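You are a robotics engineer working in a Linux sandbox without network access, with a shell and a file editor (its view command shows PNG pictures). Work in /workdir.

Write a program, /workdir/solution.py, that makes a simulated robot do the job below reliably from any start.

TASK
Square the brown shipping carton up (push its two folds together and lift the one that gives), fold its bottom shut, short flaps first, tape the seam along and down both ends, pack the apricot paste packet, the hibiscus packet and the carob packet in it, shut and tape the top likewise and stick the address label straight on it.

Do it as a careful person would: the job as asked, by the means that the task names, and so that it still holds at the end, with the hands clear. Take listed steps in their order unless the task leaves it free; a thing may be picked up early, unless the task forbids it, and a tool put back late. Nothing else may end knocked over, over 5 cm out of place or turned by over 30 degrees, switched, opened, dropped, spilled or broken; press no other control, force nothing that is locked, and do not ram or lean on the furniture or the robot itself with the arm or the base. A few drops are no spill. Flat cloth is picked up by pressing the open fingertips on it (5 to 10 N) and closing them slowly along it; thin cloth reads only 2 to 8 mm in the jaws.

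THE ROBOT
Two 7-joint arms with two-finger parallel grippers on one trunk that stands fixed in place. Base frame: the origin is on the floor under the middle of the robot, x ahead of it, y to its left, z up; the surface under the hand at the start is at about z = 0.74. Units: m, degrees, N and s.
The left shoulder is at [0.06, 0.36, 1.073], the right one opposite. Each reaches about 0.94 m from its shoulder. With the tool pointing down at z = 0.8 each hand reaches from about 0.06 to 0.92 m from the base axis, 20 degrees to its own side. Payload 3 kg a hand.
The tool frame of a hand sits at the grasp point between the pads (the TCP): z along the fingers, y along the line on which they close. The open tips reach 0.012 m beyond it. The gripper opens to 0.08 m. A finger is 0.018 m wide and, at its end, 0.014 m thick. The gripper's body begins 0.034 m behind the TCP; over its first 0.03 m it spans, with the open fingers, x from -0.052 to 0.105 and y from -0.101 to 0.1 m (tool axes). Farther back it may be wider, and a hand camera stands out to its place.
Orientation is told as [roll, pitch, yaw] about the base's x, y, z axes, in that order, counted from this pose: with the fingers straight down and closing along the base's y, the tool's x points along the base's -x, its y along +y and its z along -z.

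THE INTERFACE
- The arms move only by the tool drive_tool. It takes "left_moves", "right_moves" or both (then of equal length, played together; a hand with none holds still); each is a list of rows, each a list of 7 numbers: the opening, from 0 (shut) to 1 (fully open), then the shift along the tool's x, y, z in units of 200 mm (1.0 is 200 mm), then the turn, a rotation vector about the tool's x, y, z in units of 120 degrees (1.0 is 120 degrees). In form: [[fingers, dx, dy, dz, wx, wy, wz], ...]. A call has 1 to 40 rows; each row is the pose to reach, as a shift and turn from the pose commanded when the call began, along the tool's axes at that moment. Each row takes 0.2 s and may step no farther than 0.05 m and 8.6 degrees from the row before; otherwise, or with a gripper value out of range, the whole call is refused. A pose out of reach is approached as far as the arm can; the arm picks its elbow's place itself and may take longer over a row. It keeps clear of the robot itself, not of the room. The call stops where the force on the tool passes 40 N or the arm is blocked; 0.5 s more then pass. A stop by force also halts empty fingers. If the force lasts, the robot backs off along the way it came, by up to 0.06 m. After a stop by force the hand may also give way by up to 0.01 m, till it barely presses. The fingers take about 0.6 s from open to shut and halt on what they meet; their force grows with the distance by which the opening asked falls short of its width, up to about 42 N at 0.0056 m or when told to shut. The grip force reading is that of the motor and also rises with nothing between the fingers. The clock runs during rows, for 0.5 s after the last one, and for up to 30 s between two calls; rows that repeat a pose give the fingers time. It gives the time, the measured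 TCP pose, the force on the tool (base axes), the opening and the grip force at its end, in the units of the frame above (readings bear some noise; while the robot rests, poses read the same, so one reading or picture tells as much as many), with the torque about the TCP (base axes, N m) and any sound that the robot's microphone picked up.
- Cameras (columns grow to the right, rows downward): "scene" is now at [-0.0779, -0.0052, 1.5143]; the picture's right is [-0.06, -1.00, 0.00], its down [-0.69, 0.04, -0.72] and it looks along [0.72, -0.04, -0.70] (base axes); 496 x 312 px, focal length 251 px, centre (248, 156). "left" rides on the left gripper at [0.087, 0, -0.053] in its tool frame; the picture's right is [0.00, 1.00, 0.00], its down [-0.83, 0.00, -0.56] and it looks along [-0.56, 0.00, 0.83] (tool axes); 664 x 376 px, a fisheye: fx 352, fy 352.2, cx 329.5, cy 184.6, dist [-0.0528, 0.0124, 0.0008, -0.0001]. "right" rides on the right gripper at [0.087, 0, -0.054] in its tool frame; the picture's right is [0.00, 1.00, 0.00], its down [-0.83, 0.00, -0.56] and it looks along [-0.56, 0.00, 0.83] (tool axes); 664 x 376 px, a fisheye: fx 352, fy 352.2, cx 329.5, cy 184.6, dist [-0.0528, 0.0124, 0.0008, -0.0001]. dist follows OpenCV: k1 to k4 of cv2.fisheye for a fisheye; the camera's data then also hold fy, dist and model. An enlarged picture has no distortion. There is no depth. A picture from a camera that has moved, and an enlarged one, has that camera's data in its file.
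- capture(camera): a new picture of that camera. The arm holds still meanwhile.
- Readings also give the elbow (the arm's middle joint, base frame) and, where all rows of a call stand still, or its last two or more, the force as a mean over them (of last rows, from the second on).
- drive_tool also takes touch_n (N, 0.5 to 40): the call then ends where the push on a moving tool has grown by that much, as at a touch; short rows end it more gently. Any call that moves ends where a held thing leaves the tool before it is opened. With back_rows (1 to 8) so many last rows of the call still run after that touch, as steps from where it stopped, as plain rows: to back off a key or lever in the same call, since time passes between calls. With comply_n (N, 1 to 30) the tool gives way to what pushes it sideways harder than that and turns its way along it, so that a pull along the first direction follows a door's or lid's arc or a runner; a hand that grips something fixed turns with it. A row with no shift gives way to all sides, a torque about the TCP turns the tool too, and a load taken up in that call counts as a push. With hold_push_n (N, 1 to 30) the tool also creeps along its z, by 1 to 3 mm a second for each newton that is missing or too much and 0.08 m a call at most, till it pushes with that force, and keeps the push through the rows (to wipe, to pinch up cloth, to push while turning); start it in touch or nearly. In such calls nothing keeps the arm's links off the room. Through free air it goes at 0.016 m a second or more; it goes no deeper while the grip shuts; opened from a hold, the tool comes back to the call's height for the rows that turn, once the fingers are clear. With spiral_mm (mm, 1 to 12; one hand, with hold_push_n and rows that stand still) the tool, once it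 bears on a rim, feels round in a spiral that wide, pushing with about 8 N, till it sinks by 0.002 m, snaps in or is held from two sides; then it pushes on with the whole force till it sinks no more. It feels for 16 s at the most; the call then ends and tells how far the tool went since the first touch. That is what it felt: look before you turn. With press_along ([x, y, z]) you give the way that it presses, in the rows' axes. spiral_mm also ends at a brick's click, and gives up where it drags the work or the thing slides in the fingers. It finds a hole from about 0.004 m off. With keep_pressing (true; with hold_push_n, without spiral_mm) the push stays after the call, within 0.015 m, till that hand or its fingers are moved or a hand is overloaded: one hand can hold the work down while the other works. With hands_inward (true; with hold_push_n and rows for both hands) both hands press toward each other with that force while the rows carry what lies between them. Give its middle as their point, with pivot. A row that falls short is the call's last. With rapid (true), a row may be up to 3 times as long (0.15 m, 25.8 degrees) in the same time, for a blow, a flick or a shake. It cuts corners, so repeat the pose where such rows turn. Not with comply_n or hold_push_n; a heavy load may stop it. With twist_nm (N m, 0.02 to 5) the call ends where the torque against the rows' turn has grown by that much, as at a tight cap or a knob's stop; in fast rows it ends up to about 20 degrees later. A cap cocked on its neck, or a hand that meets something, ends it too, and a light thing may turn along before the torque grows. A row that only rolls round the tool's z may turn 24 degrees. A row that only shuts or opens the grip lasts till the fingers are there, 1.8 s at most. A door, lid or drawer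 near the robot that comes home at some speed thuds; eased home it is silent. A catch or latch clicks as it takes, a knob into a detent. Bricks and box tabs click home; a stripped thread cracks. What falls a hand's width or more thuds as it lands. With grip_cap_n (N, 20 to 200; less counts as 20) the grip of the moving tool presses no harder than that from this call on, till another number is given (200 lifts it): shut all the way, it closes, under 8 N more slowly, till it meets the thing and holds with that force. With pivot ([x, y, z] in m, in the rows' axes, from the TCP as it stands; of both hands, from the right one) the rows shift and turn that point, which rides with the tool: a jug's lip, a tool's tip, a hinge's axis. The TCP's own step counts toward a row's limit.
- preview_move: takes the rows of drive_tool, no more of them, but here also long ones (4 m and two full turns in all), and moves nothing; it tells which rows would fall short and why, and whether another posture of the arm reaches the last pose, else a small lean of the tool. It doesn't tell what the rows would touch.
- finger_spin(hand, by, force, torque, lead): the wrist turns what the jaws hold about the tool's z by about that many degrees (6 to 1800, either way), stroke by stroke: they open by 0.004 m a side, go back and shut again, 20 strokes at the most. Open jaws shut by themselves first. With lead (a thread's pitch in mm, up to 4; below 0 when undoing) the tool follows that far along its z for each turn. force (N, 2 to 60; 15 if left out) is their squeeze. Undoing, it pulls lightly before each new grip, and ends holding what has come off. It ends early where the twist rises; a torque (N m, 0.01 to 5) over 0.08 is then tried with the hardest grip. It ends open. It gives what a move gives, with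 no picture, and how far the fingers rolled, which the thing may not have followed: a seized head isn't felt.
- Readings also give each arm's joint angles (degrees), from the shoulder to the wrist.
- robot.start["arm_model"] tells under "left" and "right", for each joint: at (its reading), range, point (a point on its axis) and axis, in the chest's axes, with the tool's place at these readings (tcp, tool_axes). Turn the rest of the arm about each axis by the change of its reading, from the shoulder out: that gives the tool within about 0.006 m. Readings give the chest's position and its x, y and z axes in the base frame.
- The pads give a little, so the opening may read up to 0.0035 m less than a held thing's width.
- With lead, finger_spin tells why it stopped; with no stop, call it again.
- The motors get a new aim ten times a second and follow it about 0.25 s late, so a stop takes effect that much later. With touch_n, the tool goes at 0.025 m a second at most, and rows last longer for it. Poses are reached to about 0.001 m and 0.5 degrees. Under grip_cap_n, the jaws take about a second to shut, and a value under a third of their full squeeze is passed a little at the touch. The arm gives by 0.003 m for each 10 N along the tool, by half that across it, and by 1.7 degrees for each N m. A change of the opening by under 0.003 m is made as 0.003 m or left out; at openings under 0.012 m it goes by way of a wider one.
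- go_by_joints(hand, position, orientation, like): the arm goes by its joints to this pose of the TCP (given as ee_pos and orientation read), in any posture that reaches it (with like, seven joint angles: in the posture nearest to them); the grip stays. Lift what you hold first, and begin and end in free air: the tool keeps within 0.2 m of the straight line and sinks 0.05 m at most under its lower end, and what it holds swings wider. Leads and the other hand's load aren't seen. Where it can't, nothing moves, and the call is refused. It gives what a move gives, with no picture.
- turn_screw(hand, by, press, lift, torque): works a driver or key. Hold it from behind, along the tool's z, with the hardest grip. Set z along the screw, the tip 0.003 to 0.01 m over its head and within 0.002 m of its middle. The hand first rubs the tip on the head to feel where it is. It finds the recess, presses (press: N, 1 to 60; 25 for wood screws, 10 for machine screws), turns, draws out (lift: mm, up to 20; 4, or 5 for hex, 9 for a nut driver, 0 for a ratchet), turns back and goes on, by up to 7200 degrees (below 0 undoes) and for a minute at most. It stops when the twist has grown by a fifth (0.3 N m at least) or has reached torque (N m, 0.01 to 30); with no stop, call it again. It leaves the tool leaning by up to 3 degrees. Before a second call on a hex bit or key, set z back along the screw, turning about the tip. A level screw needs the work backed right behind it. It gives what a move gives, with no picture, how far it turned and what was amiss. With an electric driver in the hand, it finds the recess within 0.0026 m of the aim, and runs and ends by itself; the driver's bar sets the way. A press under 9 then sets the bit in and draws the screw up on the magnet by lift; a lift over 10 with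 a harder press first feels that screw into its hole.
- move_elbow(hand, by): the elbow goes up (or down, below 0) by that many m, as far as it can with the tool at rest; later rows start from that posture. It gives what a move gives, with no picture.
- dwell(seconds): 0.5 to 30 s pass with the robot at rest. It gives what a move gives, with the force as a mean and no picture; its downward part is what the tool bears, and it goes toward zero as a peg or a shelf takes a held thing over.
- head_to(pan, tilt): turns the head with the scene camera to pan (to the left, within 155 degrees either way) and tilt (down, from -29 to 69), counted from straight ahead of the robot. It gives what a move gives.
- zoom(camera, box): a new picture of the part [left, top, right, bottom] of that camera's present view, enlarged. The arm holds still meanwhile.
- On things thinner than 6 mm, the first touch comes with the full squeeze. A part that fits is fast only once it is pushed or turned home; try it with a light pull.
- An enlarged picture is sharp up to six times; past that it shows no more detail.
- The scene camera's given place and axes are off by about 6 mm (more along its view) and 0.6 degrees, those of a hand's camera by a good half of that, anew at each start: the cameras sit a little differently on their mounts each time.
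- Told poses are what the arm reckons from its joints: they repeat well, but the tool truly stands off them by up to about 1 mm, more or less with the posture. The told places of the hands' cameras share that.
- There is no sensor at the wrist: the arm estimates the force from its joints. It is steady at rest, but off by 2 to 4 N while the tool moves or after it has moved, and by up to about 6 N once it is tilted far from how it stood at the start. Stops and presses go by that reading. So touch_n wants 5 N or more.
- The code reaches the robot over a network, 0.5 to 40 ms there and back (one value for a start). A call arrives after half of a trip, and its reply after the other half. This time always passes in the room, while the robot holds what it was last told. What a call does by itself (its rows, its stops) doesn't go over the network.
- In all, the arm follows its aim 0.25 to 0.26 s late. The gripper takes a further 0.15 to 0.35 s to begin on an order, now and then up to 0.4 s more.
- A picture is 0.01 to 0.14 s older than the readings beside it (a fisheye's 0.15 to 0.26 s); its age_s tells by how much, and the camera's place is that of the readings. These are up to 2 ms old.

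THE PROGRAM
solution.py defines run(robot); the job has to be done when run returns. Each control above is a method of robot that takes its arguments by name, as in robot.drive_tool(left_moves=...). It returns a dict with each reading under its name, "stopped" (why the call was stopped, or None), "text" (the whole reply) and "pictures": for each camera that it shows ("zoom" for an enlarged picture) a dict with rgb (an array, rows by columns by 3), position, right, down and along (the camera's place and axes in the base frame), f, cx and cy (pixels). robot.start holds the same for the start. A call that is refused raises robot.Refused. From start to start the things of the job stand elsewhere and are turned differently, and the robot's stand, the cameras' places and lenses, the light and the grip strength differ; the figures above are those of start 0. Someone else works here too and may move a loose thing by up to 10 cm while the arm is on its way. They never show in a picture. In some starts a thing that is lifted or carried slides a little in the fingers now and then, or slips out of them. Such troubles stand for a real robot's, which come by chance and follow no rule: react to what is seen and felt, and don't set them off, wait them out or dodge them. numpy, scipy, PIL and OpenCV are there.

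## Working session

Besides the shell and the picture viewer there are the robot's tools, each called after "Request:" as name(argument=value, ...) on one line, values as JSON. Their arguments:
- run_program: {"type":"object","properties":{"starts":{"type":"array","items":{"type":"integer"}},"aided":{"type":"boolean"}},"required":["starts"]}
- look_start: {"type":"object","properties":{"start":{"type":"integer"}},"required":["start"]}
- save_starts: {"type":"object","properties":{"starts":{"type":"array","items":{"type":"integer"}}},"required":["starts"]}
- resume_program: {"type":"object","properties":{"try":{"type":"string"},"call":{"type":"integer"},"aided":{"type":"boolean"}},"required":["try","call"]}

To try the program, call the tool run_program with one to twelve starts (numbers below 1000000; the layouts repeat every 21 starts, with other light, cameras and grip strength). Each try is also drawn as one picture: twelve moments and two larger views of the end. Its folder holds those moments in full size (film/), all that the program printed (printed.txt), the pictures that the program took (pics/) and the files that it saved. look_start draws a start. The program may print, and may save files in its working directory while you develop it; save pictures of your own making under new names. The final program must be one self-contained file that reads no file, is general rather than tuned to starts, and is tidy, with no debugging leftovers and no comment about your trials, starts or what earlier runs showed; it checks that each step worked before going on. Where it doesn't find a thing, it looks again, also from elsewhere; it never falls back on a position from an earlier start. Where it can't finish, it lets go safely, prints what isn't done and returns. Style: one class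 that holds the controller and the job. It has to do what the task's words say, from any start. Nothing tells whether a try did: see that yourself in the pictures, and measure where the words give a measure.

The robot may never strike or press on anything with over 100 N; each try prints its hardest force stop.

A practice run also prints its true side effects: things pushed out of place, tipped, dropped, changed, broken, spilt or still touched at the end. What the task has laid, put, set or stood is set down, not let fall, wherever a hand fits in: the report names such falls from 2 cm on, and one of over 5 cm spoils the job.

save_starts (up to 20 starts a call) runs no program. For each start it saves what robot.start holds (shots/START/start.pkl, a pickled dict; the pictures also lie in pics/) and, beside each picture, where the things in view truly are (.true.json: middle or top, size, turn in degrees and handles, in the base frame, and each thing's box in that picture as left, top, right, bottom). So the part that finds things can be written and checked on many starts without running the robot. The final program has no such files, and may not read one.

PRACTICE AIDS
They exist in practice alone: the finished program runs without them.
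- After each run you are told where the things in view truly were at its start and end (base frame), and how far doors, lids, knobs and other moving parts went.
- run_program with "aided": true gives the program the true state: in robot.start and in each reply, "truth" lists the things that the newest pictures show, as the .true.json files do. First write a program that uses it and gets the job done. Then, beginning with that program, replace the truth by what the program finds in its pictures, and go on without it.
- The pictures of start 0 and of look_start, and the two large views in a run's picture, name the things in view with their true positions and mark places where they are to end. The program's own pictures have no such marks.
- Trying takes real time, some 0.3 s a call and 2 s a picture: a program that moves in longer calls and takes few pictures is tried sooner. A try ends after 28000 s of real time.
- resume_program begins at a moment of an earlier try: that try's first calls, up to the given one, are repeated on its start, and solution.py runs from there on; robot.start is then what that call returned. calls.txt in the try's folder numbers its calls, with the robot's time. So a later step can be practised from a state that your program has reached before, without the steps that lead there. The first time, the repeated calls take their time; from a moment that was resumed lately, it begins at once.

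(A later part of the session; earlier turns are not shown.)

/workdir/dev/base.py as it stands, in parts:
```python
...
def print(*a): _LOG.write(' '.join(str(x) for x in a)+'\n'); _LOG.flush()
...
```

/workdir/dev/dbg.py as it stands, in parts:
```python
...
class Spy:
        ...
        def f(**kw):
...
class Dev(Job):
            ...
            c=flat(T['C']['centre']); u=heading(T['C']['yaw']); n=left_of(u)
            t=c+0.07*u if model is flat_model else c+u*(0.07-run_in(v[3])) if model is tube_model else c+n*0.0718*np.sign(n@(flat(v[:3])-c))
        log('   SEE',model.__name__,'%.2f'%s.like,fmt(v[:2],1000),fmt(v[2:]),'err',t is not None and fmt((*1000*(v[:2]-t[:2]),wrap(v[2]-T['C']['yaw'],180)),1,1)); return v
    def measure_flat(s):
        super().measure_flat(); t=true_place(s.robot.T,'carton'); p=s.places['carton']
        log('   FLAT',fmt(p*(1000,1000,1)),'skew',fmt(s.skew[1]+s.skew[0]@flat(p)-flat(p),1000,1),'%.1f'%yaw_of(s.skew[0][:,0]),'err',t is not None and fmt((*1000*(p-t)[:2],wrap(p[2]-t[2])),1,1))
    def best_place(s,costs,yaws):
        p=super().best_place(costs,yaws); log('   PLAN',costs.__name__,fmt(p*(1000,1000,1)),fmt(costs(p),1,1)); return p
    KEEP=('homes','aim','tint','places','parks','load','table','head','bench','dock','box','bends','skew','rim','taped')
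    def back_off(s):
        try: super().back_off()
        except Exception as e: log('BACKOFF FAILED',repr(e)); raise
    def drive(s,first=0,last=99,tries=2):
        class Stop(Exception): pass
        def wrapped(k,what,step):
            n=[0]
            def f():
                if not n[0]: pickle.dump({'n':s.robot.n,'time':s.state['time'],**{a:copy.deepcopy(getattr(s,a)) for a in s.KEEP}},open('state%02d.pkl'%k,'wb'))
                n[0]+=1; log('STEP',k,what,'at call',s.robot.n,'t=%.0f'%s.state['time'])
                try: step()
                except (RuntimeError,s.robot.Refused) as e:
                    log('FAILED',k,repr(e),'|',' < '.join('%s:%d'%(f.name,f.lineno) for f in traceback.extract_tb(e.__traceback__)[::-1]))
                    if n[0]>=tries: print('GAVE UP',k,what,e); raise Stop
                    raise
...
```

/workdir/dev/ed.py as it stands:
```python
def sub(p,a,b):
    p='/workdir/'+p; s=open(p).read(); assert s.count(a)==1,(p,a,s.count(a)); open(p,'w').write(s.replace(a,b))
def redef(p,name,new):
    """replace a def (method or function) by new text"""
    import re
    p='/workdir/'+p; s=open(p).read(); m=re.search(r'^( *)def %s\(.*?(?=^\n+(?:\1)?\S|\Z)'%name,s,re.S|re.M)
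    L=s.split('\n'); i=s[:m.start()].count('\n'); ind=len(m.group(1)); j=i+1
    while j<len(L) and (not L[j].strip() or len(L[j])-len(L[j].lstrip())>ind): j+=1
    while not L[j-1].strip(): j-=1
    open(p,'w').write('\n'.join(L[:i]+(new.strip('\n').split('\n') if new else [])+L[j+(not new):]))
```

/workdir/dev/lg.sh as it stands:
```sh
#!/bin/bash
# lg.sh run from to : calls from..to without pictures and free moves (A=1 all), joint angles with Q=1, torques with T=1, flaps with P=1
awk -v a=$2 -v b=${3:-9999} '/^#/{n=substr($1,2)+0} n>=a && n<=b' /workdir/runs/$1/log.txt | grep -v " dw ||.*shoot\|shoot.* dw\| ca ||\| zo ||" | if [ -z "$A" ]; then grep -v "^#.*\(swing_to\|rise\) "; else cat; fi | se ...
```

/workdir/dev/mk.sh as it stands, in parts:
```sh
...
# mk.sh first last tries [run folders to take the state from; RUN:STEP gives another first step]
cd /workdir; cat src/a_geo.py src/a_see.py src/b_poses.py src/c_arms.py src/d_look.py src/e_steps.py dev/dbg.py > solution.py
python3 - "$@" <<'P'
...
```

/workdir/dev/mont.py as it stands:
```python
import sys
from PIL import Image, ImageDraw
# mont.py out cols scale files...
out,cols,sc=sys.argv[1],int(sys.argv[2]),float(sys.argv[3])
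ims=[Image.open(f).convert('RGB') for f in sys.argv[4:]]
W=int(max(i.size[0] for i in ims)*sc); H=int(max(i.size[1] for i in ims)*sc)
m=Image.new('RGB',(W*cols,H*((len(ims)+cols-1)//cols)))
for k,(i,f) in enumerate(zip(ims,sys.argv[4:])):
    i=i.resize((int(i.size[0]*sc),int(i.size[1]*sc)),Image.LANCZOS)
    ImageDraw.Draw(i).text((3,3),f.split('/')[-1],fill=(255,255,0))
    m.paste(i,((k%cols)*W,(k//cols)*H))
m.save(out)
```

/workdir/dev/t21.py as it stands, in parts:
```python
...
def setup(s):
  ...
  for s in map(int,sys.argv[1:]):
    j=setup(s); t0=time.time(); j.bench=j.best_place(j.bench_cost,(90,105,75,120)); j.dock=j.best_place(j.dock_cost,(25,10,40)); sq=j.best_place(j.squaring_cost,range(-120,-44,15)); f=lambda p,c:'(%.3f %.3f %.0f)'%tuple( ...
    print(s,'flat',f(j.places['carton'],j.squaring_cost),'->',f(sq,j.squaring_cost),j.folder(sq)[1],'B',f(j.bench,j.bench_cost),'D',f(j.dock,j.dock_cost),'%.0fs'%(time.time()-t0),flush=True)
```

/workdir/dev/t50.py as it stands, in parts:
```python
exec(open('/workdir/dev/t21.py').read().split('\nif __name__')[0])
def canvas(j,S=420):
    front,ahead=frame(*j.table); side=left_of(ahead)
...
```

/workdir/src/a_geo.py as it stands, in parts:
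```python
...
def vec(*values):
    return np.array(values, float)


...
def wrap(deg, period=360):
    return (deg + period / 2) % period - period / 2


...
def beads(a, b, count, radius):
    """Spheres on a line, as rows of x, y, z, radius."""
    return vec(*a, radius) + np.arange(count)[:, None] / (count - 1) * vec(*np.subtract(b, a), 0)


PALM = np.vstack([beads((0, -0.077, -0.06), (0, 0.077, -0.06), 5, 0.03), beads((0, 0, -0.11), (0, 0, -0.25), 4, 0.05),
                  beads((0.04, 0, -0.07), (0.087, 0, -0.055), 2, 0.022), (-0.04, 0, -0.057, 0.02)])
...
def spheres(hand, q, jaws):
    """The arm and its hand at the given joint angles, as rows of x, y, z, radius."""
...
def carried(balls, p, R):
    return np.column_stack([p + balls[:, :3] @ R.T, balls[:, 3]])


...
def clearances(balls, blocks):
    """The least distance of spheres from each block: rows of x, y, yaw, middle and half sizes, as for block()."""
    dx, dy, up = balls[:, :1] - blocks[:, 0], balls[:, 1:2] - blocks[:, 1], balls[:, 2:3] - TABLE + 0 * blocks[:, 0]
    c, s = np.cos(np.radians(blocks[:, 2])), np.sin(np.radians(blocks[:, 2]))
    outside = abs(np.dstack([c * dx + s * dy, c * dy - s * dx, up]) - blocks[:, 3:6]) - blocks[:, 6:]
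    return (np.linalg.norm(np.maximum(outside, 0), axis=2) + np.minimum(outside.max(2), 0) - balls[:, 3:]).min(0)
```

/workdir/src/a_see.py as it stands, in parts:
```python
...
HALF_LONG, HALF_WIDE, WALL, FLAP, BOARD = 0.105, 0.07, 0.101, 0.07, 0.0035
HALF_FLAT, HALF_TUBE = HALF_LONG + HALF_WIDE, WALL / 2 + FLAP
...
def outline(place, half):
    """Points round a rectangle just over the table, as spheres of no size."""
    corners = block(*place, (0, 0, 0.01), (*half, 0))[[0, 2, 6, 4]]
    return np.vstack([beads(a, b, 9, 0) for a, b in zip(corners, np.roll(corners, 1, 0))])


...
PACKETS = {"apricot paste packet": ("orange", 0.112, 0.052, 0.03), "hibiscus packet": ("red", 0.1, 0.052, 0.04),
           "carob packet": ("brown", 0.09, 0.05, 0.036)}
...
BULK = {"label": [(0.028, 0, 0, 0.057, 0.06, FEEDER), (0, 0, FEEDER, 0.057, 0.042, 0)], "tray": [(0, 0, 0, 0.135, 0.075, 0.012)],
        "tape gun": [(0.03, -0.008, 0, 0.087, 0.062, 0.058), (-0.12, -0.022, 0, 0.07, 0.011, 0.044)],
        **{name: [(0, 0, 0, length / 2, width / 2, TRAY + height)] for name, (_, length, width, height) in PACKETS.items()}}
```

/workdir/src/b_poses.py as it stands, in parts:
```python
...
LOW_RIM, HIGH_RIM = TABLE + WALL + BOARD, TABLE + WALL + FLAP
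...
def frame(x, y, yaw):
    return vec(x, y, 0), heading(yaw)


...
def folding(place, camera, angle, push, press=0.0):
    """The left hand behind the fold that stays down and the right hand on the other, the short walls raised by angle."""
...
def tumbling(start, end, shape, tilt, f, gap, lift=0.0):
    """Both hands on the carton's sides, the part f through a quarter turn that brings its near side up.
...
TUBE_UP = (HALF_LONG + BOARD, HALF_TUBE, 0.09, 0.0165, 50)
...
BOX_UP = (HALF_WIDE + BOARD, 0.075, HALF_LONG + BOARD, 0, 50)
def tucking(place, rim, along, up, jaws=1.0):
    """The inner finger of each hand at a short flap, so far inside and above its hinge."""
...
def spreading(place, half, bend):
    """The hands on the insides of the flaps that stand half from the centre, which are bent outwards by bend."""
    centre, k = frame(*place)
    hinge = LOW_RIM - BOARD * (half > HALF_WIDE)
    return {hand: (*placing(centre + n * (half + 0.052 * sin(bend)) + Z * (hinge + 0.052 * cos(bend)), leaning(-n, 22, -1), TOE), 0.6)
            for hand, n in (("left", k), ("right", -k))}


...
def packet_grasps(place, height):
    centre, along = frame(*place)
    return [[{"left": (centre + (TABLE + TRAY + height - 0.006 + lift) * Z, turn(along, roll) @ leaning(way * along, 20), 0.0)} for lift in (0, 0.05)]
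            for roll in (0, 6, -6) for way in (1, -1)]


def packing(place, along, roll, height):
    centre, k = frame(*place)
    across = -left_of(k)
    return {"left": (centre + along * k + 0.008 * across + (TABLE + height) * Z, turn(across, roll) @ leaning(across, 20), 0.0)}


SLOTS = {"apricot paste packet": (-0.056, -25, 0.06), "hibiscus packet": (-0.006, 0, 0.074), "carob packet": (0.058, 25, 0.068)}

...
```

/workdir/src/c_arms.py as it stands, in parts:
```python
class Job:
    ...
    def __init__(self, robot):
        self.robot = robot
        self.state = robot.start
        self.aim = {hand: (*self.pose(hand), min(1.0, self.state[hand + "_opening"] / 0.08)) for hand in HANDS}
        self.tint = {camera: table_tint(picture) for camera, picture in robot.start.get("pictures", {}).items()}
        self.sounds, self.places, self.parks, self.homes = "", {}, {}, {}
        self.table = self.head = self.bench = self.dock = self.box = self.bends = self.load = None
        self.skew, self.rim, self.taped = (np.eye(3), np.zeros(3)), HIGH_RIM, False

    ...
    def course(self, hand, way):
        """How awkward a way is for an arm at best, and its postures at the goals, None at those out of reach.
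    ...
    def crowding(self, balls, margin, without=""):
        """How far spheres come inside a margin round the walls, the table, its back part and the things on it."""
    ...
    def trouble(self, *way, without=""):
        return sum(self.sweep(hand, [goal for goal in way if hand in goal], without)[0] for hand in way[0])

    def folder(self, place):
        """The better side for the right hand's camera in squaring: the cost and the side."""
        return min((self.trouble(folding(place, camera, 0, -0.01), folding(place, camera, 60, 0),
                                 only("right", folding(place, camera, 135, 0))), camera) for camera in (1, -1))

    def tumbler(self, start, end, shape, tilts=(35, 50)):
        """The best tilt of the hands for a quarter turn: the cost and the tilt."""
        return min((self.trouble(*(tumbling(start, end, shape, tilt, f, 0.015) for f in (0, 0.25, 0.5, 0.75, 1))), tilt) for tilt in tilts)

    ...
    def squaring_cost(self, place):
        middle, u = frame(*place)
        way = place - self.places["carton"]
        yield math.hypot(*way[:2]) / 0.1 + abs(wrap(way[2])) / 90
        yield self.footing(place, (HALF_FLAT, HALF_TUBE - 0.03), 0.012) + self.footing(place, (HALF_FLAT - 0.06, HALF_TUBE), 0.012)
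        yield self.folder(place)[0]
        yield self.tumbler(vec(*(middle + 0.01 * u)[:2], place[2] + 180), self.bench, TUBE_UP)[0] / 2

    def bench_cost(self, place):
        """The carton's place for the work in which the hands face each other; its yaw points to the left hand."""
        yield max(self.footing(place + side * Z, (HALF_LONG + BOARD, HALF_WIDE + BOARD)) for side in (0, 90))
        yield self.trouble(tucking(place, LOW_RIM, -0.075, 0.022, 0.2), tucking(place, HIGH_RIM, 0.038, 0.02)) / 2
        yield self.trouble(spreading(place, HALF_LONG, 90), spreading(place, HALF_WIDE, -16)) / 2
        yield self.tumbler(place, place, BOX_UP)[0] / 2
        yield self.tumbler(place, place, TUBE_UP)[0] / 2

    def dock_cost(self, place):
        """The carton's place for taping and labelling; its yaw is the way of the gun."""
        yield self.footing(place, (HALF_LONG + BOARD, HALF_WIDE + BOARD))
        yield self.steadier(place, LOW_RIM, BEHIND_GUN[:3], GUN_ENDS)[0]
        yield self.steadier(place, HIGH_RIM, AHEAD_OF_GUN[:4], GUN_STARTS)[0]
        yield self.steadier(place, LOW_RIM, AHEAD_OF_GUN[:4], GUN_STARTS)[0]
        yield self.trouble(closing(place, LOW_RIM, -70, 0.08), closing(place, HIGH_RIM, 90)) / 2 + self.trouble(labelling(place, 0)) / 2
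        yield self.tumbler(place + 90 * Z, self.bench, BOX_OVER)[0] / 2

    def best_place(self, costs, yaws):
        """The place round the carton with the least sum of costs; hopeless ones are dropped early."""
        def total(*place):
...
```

View /workdir/tmp/lay.png

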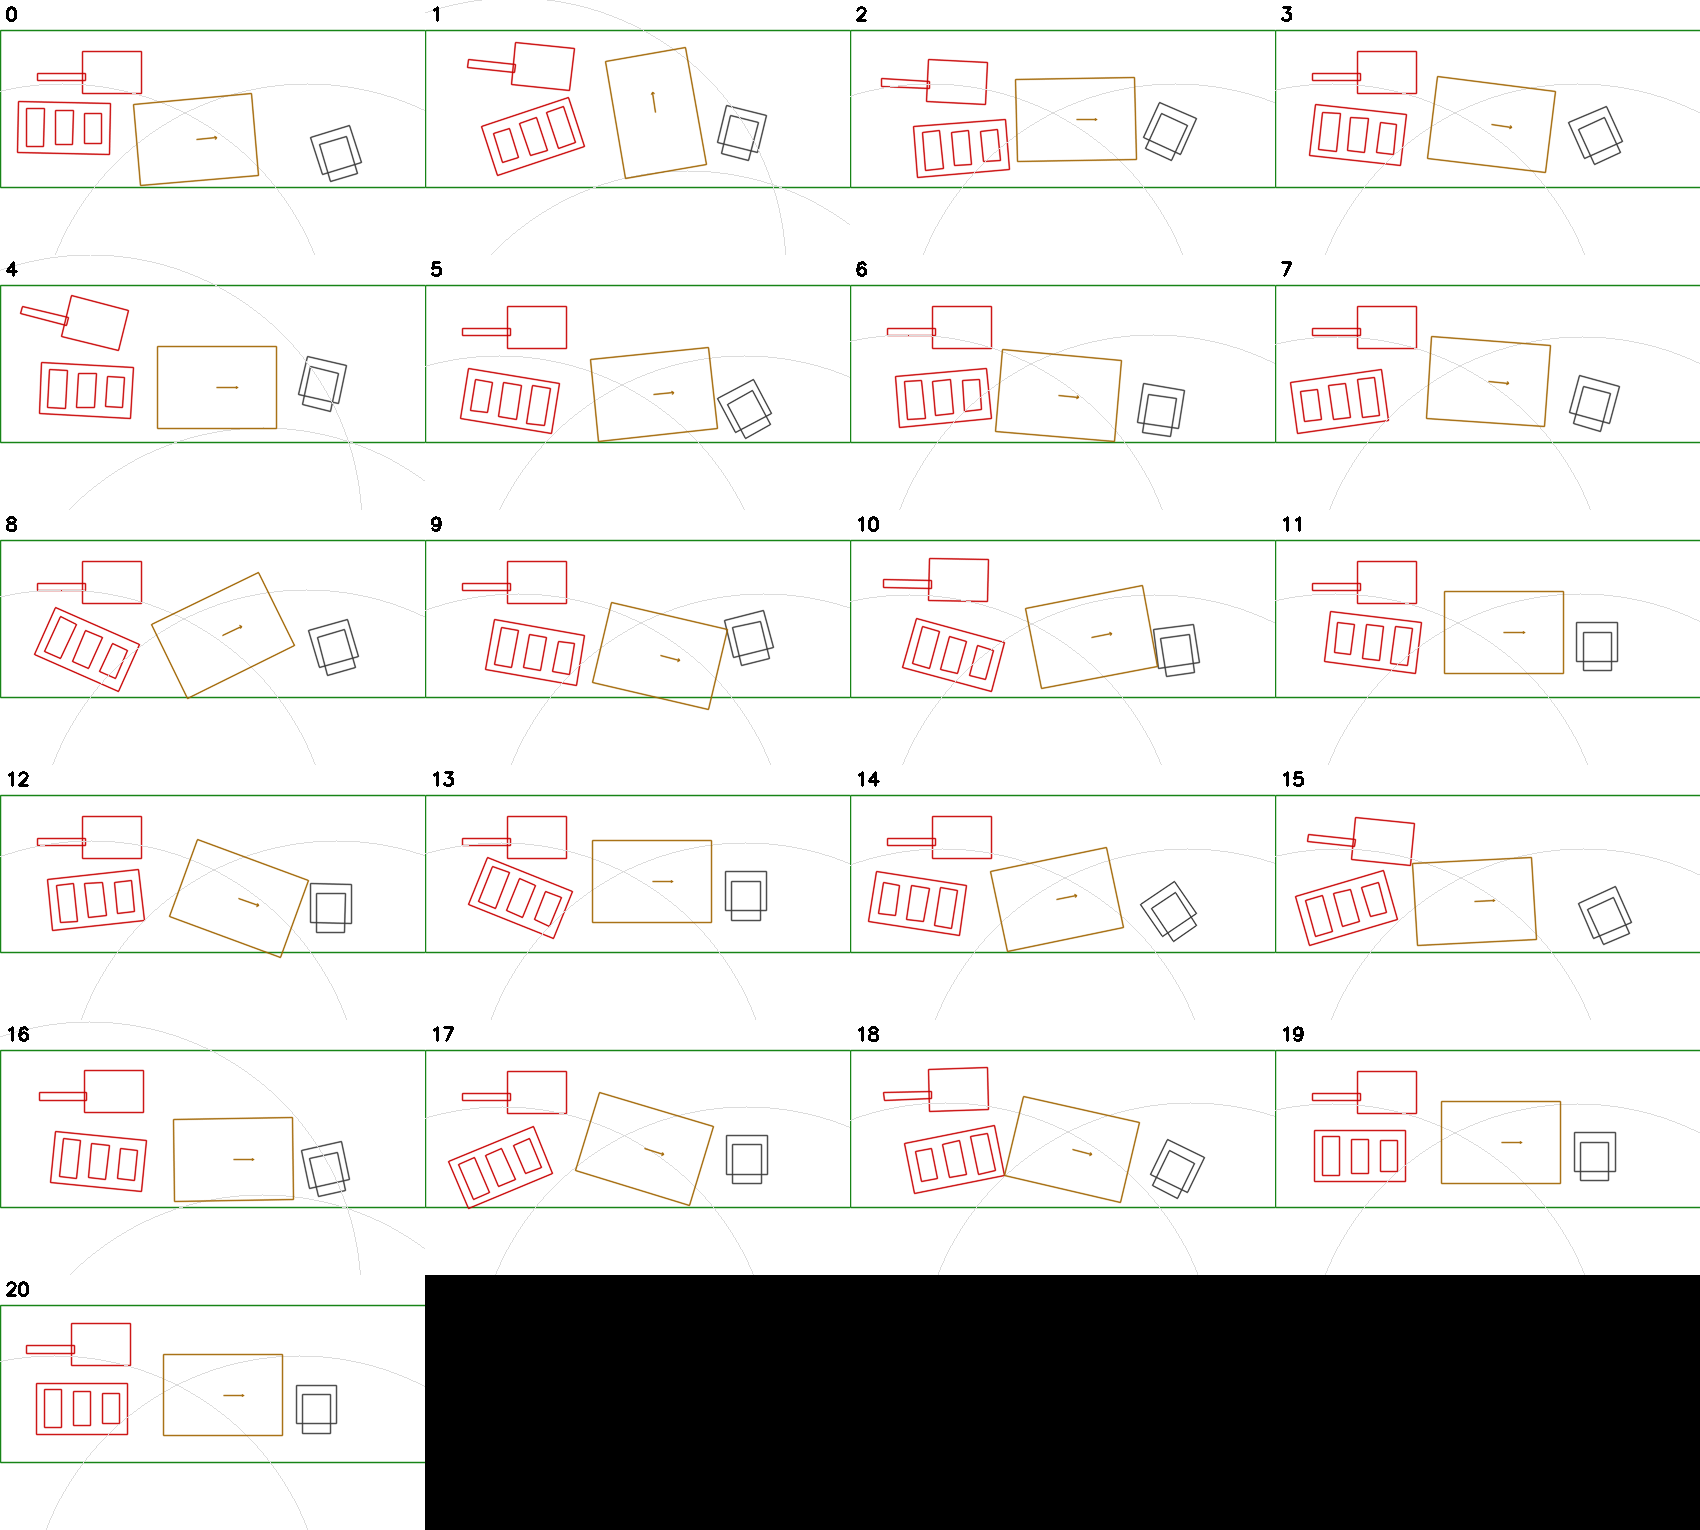

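```bash
cd /workdir; cp -r src old/src_065; cat > tmp/p.py <<'E'
exec(open('/workdir/dev/ed.py').read())
sub('src/a_see.py','beads(a, b, 9, 0)','beads(a, b, 15, 0)')
redef('src/c_arms.py','footing','''
    def footing(self, place, half, margin=0.02, resting=None):
        """How badly a carton of these half sizes fits on the table at a place; all but its resting part may stand out."""
        front, ahead = frame(*self.table)
        depth = ((outline(place, resting or half)[:, :3] - front) @ ahead).min()
        return self.crowding(outline(place, half), margin) + (max(0, 0.02 - depth) / 0.035) ** 4

    def route(self, start, end):
        """The places through which the flat carton best passes from start to end, turning where there is room for that."""
        count = 2 + int(abs(wrap(end[2] - start[2])) / 8)
        yaws = start[2] + wrap(end[2] - start[2]) * np.clip(np.arange(-2, count + 3) / count, 0, 1)
        grid = np.vstack([start[:2], end[:2], (start + end)[:2] / 2 + 0.014 * np.array(list(itertools.product(range(-9, 10), repeat=2)))])
        hops = ((grid[:, None] - grid) ** 2).sum(2) / 0.03 ** 2
        costs, trails = hops[0], []
        for yaw in yaws:
            through = (costs + [self.footing((*point, yaw), (HALF_FLAT, HALF_TUBE), 0.02, (0.06, 0.05)) for point in grid])[:, None] + hops
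            costs, trails = through.min(0), [through.argmin(0), *trails]
        k, places = 1, [end]
        for yaw, trail in zip(yaws[::-1], trails):
            k = trail[k]
            places.insert(0, vec(*grid[k], yaw))
        return [start, *places]
''')
sub('src/c_arms.py','''self.footing(place, (HALF_FLAT, HALF_TUBE - 0.03), 0.012) + self.footing(place, (HALF_FLAT - 0.06, HALF_TUBE), 0.012)''','''self.footing(place, (HALF_FLAT, HALF_TUBE), 0.012, (HALF_LONG + 0.02, WALL / 2 + 0.01))''')
redef('src/c_arms.py','bench_cost','''
    def bench_cost(self, place):
        """The carton's place for the work in which the hands face each other; its yaw points to the left hand."""
        yield max(self.footing(place + side * Z, (HALF_LONG + BOARD, HALF_WIDE + BOARD)) for side in (0, 90))
        yield self.trouble(tucking(place, HIGH_RIM, -0.075, 0.022, 0.2), tucking(place, HIGH_RIM, 0.038, 0.02)) / 2
        yield self.trouble(spreading(place, HALF_WIDE, -16), spreading(place, HALF_WIDE, 90)) / 2
        yield self.tumbler(place, place, BOX_UP)[0] / 2
        yield self.tumbler(place, place, TUBE_UP)[0] / 2

    def berth_cost(self, place):
        """The carton's place for packing, where its open flaps leave room for the hand at the packets."""
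        yield self.footing(place, (HALF_LONG + BOARD, HALF_WIDE + BOARD)) + math.dist(place[:2], self.bench[:2]) / 0.1
        palms = [carried(PALM, *way[0]["left"][:2]) for name, (*_, height) in PACKETS.items() if name in self.places
                 for way in packet_grasps(self.places[name], height)[:2]]
        yield sum(max(0, 0.03 - clearances(palm, vec(*place, *OPEN_FLAPS)[None])[0]) ** 2 for palm in palms) / 0.01 ** 2
        yield self.trouble(spreading(place, HALF_LONG, -16), spreading(place, HALF_LONG, 90)) / 2
        yield self.trouble(tucking(place, LOW_RIM, -0.075, 0.022, 0.2), tucking(place, LOW_RIM, 0.038, -0.02)) / 2
        yield self.trouble(*(packing(place, *slot) for slot in SLOTS.values())) / 2
''')
sub('src/b_poses.py','''SLOTS = {''','''OPEN_FLAPS = (0, 0, 0.12, HALF_LONG + 0.057, HALF_WIDE + 0.057, 0.03)
SLOTS = {''')
sub('src/c_arms.py','self.bench = self.dock =','self.bench = self.berth = self.dock =')
sub('dev/dbg.py',"'bench','dock'","'bench','berth','dock'")
E
python3 tmp/p.py; cat > dev/t51.py <<'E'
exec(open('/workdir/dev/t50.py').read().split('\nif __name__')[0])
ims=[]
for s in map(int,sys.argv[2:]):
    j=setup(s); t0=time.time(); j.bench=j.best_place(j.bench_cost,(90,105,75,120)); j.berth=j.best_place(j.berth_cost,(90,105,75,120)); j.dock=j.best_place(j.dock_cost,(25,10,40)); sq=j.best_place(j.squaring_cost,range(-120,-44,15)); f=lambda p,c:'(%.3f %.3f %.0f)'%tuple(p)+'+'.join('%.0f'%x for x in c(p))
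    t1=time.time(); r=j.route(j.places['carton'],sq); t2=time.time()
    print(s,'flat',f(j.places['carton'],j.squaring_cost),'->',f(sq,j.squaring_cost),j.folder(sq)[1],'B',f(j.bench,j.bench_cost),'P',f(j.berth,j.berth_cost),'D',f(j.dock,j.dock_cost),'route %.1f'%max(j.crowding(outline(p,(HALF_FLAT,HALF_TUBE)),0.005) for p in r),'%.0fs %.0fs'%(t1-t0,t2-t1),flush=True)
    im,rect,arrow=canvas(j,340)
    for p in r: rect(p,(HALF_FLAT,HALF_TUBE),(200,220,230))
    rect(sq,(HALF_FLAT,HALF_TUBE),(0,100,160)); arrow(sq,(0,100,160))
    for p,c in((j.bench,(200,0,0)),(j.berth,(200,0,200)),(j.dock,(0,160,0))): rect(p,(.108,.073),c); arrow(p,c)
    cv2.putText(im,str(s),(5,20),0,0.6,(0,0,0),2); cv2.imwrite('/workdir/tmp/plan%02d.png'%s,im)
E
(python3 dev/t51.py a 1 9 5 16 > tmp/a.txt 2>&1 & python3 dev/t51.py b 2 4 10 18 > tmp/b.txt 2>&1; wait); cat tmp/a.txt tmp/b.txt; python3 dev/mont.py tmp/m.png 4 1 tmp/plan*.png
```

```text
1 flat (0.680 0.391 55)0+0+133+226 -> (0.628 0.318 -99)3+0+0+1 -1 B (0.584 0.342 90)1+0+0+1+1 P (0.625 0.305 103)1+0+0+0+1 D (0.605 0.310 6)2+3+2+3+0+0 route 0.0 42s 5s
9 flat (0.676 -0.056 -103)0+9+62+3 -> (0.662 -0.041 -119)0+0+0+1 -1 B (0.695 0.021 90)0+0+0+7+1 P (0.671 -0.083 75)1+0+0+0+0 D (0.688 0.027 25)0+0+0+0+0+1 route 7.4 43s 1s
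5 flat (0.745 -0.093 -84)0+0+58+23 -> (0.742 -0.028 -79)1+0+0+1 -1 B (0.725 -0.014 91)0+0+0+1+1 P (0.740 -0.054 98)0+0+0+0+0 D (0.710 0.049 27)3+1+0+0+1+1 route 0.0 31s 1s
16 flat (0.637 0.338 -44)0+0+132+60 -> (0.634 0.319 -101)1+1+1+1 -1 B (0.572 0.365 89)1+0+0+0+1 P (0.615 0.382 53)0+0+0+0+0 D (0.599 0.331 6)2+3+2+3+0+0 route 0.0 44s 2s
2 flat (0.754 -0.067 -89)0+0+70+29 -> (0.649 -0.086 -120)1+2+1+5 -1 B (0.673 -0.032 103)0+0+0+2+4 P (0.662 -0.122 76)1+0+0+0+0 D (0.683 0.011 23)0+0+0+0+0+2 route 0.0 51s 2s
4 flat (0.611 0.386 -45)0+0+112+53 -> (0.608 0.339 -97)1+1+1+1 -1 B (0.599 0.328 88)2+0+0+0+1 P (0.603 0.334 45)0+0+0+0+0 D (0.564 0.352 -1)3+2+1+1+0+0 route 0.0 30s 2s
10 flat (0.734 -0.176 -79)0+4+82+35 -> (0.785 -0.109 -87)1+0+0+0 1 B (0.685 -0.098 95)0+0+0+0+2 P (0.664 -0.160 76)1+0+0+0+0 D (0.678 -0.036 23)1+1+1+1+0+1 route 2.7 50s 1s
18 flat (0.723 -0.012 -103)0+4+35+18 -> (0.791 -0.018 -91)1+0+0+0 1 B (0.672 0.006 93)0+0+0+0+0 P (0.711 -0.057 103)1+0+0+0+0 D (0.685 0.023 24)0+0+0+0+0+0 route 2.9 22s 1s
```

View /workdir/tmp/m.png

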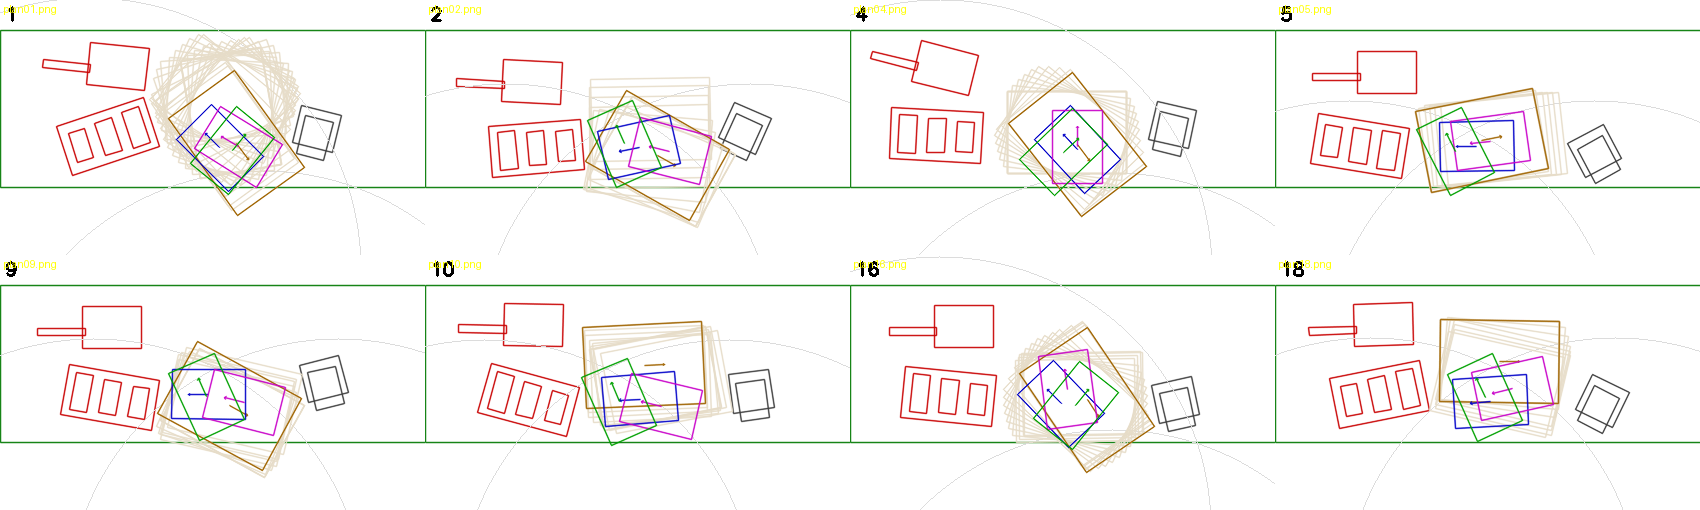

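```bash
cd /workdir; cat > tmp/p.py <<'E'
exec(open('/workdir/dev/ed.py').read())
sub('src/c_arms.py','''        yield self.footing(place, (HALF_LONG + BOARD, HALF_WIDE + BOARD)) + math.dist(place[:2], self.bench[:2]) / 0.1
''','''        yield math.dist(place[:2], self.bench[:2]) / 0.1 + abs(place[2] - self.bench[2]) / 40
        yield self.footing(place, (HALF_LONG + BOARD, HALF_WIDE + BOARD))
''')
E
python3 tmp/p.py; cat > dev/t52.py <<'E'
exec(open('/workdir/dev/t50.py').read().split('\nif __name__')[0])
def room(j,way):
    o=[]
    for h in way[0]:
        c,tr=j.course(h,[g for g in way if h in g]); best=(9,)
        for k,(g,q) in enumerate(zip([g for g in way if h in g],tr)):
            b=spheres(h,q,g[h][2]) if q is not None else carried(PALM,*g[h][:2])
            for n,p in j.places.items():
                for part in BULK.get(n,()): best=min(best,(clearances(b,vec(*p,*part)[None])[0],n[:5],k))
        o.append('%s %.1f %.0fmm %s@%d'%(h[0],c,1000*best[0],*best[1:]))
    return ' | '.join(o)
if __name__=='__main__':
  for s,B,Q in((9,vec(.695,.021,90),vec(.662,-.041,-119)),(2,vec(.673,-.032,103),vec(.649,-.086,-120))):
    j=setup(s); j.bench=B
    for name,shape,st in(('boxup',BOX_UP,B),('tube',TUBE_UP,vec(*Q[:2],Q[2]+180))):
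        for tilt in(35,42,50): print(s,name,tilt,room(j,[tumbling(st,B,shape,tilt,f,0.015) for f in(0,.25,.5,.75,1)]))
    print('fold',room(j,[folding(Q,-1,0,-.014),folding(Q,-1,60,0)]))
E
python3 dev/t52.py
```

```text
9 boxup 35 l 0.1 -4mm carob@4 | r 0.0 22mm label@4
9 boxup 42 l 0.2 -7mm carob@4 | r 0.2 31mm label@4
9 boxup 50 l 1.0 -10mm carob@4 | r 1.1 41mm label@4
9 tube 35 l 0.0 19mm tape @4 | r 1.3 37mm label@4
9 tube 42 l 0.0 18mm carob@0 | r 2.5 35mm label@4
9 tube 50 l 0.3 13mm carob@0 | r 38.5 33mm label@4
fold l 0.0 11mm tape @0 | r 0.2 11mm label@0
2 boxup 35 l 0.2 -6mm tray@4 | r 60.6 10mm label@4
2 boxup 42 l 1.0 2mm carob@4 | r 3.7 10mm label@4
2 boxup 50 l 1.6 5mm carob@4 | r 0.9 11mm label@4
2 tube 35 l 0.0 10mm carob@4 | r 61.7 7mm label@4
2 tube 42 l 0.2 20mm carob@4 | r 60.5 5mm label@4
2 tube 50 l 0.4 19mm carob@0 | r 30.0 3mm label@4
fold l 0.0 19mm carob@0 | r 0.2 8mm label@0
```

```bash
cd /workdir; cat > tmp/t.py <<'E'
exec(open('/workdir/dev/t52.py').read().split('\nif __name__')[0])
j=setup(9)
for y in (0.021,0.011,0.0,-0.01):
  for x,a in ((.695,90),(.675,90),(.675,100),(.675,80),(.72,90)):
    B=vec(x,y,a); print(B,np.round(list(j.bench_cost(B)),1),room(j,[tumbling(B,B,BOX_UP,35,f,0.015) for f in(0,.25,.5,.75,1)]))
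E
python3 tmp/t.py
```

```text
[ 0.695  0.021 90.   ] [0.  0.  0.  6.8 0.7] l 0.1 -4mm carob@4 | r 0.0 22mm label@4
[ 0.675  0.021 90.   ] [ 0.   0.   0.  12.1  0.9] l 0.1 -4mm carob@4 | r 0.1 25mm label@4
[  0.675   0.021 100.   ] [ 0.1  0.   0.  12.   2.1] l 0.3 -11mm carob@4 | r 60.2 35mm label@4
[ 0.675  0.021 80.   ] [ 0.1  0.   0.  11.6 14.7] l 9.2 -4mm carob@4 | r 0.6 24mm label@4
[ 0.72   0.021 90.   ] [ 0.   0.   0.  10.4 14.7] l 2.6 -4mm carob@4 | r 4.9 26mm label@4
[ 0.695  0.011 90.   ] [0.  0.  0.  6.7 1.8] l 0.1 -4mm carob@4 | r 0.0 17mm label@4
[ 0.675  0.011 90.   ] [ 0.   0.   0.  12.   1.9] l 0.0 -4mm carob@4 | r 0.1 19mm label@4
[  0.675   0.011 100.   ] [ 0.1  0.   0.  12.1  2. ] l 0.2 -7mm tray@4 | r 60.1 29mm label@4
[ 0.675  0.011 80.   ] [ 0.1  0.   0.  12.  14.5] l 59.7 -4mm carob@4 | r 0.1 19mm label@4
[ 0.72   0.011 90.   ] [ 0.   0.   0.  10.1 12. ] l 2.9 -4mm carob@4 | r 4.0 20mm label@4
[ 0.695  0.    90.   ] [0.  0.  0.  6.7 3.5] l 0.0 -4mm carob@4 | r 0.0 12mm label@4
[ 0.675  0.    90.   ] [0.  0.  0.  9.3 2. ] l 0.1 -4mm carob@4 | r 0.1 14mm label@4
[  0.675   0.    100.   ] [0.1 0.  0.  7.1 2.8] l 0.1 -6mm tray@4 | r 59.9 22mm label@4
[ 0.675  0.    80.   ] [ 0.1  0.   0.  12.5 11.3] l 59.9 -4mm carob@4 | r 0.1 14mm label@4
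[ 0.72  0.   90.  ] [ 0.   0.   0.  10.  12.8] l 3.4 -4mm carob@4 | r 3.4 16mm label@4
[ 0.695 -0.01  90.   ] [ 0.   0.   0.   5.  10.1] l 0.0 -2mm carob@4 | r 0.1 9mm label@4
[ 0.675 -0.01  90.   ] [0.  0.  0.  4.  6.8] l 0.1 0mm carob@4 | r 0.0 11mm label@4
[  0.675  -0.01  100.   ] [0.1 0.  0.  1.5 9. ] l 0.1 -2mm tray@4 | r 59.7 17mm label@4
[ 0.675 -0.01  80.   ] [ 0.1  0.   0.  11.5  6.7] l 60.0 -3mm carob@4 | r 0.2 10mm label@4
[ 0.72 -0.01 90.  ] [ 0.   0.   0.   9.5 15.7] l 3.9 -4mm carob@4 | r 3.0 13mm label@4
```

```bash
cd /workdir; ls runs/065_start7 | grep -v "shot\|state"; ls runs/065_start7/film; ls runs/065_start7/pics | tail -8; P=1 dev/lg.sh 065_start7 480 | tail -32
```

```text
calls.txt
film
film.png
log.txt
pics
printed.txt
solution.py
00_0s.png
01_55s.png
02_94s.png
03_118s.png
04_171s.png
05_245s.png
06_344s.png
07_479s.png
08_660s.png
09_777s.png
10_908s.png
11_1035s.png
461_left.json
461_left.png
479_zoom.json
479_zoom.png
546_zoom.json
546_zoom.png
553_right.json
553_right.png
#483 tape.put_back.approach L[825 89 1198] F[-1 -0 -2] o21.8 || btf=90 ftf=90 ltf=90 C[660 94 792] y23 HELD red t[-37 17 3]g38
#487 tape.put_back.approach L[876 326 866] F[0 -1 -5] o21.8 || btf=90 ftf=90 ltf=90 C[660 94 792] y23 HELD red t[-37 17 3]g38
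#488 tape.put_back L[876 325 780] F[2 -1 -4] o21.8 || btf=90 ftf=90 C[660 94 792] y23 HELD red t[-37 17 4]g39
#489 tape.put_back L[876 325 779] F[1 -0 -2] o64.5 || btf=90 ftf=90 C[660 94 792] y23
#490 tape.put_back L[862 320 857] F[1 -0 -0] o64.5 || btf=90 ftf=90 ltf=90 C[660 94 792] y23
   SEE model 0.67 [691 30] [21 98 97] err [2.8 2.3 -1.8]
STEP 17 stick the label on at call 494 t=967
#495 stick_label.reach_for.approach R[474 -287 1123] F[-0 1 -0] o63.6 || btf=90 ftf=90 ltf=90 C[660 94 792] y23
#499 stick_label.reach_for.approach R[564 -367 897] F[-1 1 0] o63.6 || btf=90 ftf=90 ltf=90 C[660 94 792] y23
   SPOT label 0.69 [648 -380 346] err [-0 7 1]
#502 stick_label R[565 -359 834] F[-1 -0 -1] o63.6 || btf=90 ftf=90 ltf=90 C[660 94 792] y23
#503 stick_label R[604 -369 834] F[0 -0 -1] o63.6 || btf=90 ftf=90 ltf=90 C[660 94 792] y23
#504 stick_label R[604 -370 834] F[1 -1 2] o0.4 || btf=90 ftf=90 ltf=90 C[660 94 792] y23
#505 stick_label R[623 -374 963] F[0 -0 -3] o0.4 || btf=90 ftf=90 ltf=90 C[660 94 792] y23
#506 stick_label R[675 -7 922] F[-0 0 -1] o0.4 || btf=90 ftf=90 ltf=90 C[660 94 792] y23
#507 stick_label R[658 -14 869] F[-2 -1 5] o0.4 || btf=90 ftf=90 ltf=90 C[660 94 792] y23
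#508 stick_label R[658 -14 868] F[-1 0 -1] o12.3 || btf=90 ftf=90 ltf=90 C[660 94 792] y22
#509 stick_label R[642 -20 886] F[-0 1 -3] o12.3 || btf=90 ftf=90 ltf=90 C[660 94 792] y22
#510 stick_label R[641 -20 946] F[-0 0 -2] o12.3 || btf=90 ftf=90 ltf=90 C[660 94 792] y22
#511 stick_label.approach R[642 -20 946] F[-1 0 -2] o36.4 || btf=90 ftf=90 ltf=90 C[660 94 792] y22
#515 stick_label.approach R[739 18 908] F[-1 0 -1] o36.4 || btf=90 ftf=90 ltf=90 C[660 94 792] y22
#516 stick_label R[739 19 870] F[-1 1 1] o36.4 || btf=90 ftf=90 ltf=90 C[660 94 792] y22
#517 stick_label R[739 19 870] F[-1 0 -2] o36.4 || btf=90 ftf=90 ltf=90 C[660 94 792] y22
#518 stick_label R[716 9 869] F[0 1 -1] o36.4 || btf=90 ftf=90 ltf=90 C[660 94 792] y22
#519 stick_label R[716 9 868] F[-1 1 -2] o36.4 || btf=90 ftf=90 ltf=90 C[660 94 792] y22
#520 stick_label R[697 2 870] F[0 2 -1] o36.4 || btf=90 ftf=90 ltf=90 C[660 94 792] y22
#521 stick_label R[697 2 869] F[-2 0 -1] o36.4 || btf=90 ftf=90 ltf=90 C[660 94 792] y22
#522 stick_label R[674 -7 897] F[-0 1 -1] o36.4 || btf=90 ftf=90 ltf=90 C[660 94 792] y22
#523 stick_label R[674 -6 868] F[-2 1 -3] o36.4 || btf=90 ftf=90 ltf=90 C[660 94 792] y22
#524 stick_label R[653 -15 897] F[0 2 -2] o36.4 || btf=90 ftf=90 ltf=90 C[660 94 792] y22
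#525 stick_label R[654 -15 870] F[-1 0 -1] o36.4 || btf=90 ftf=90 ltf=90 C[660 94 792] y22
DONE t=1035
```

```bash
cd /workdir; python3 dev/mont.py tmp/m.png 2 1.3 runs/065_start7/film/11_1035s.png runs/065_start7/pics/553_right.png runs/065_start7/pics/546_zoom.png runs/065_start7/pics/479_zoom.png
```

```text
(no output)
```

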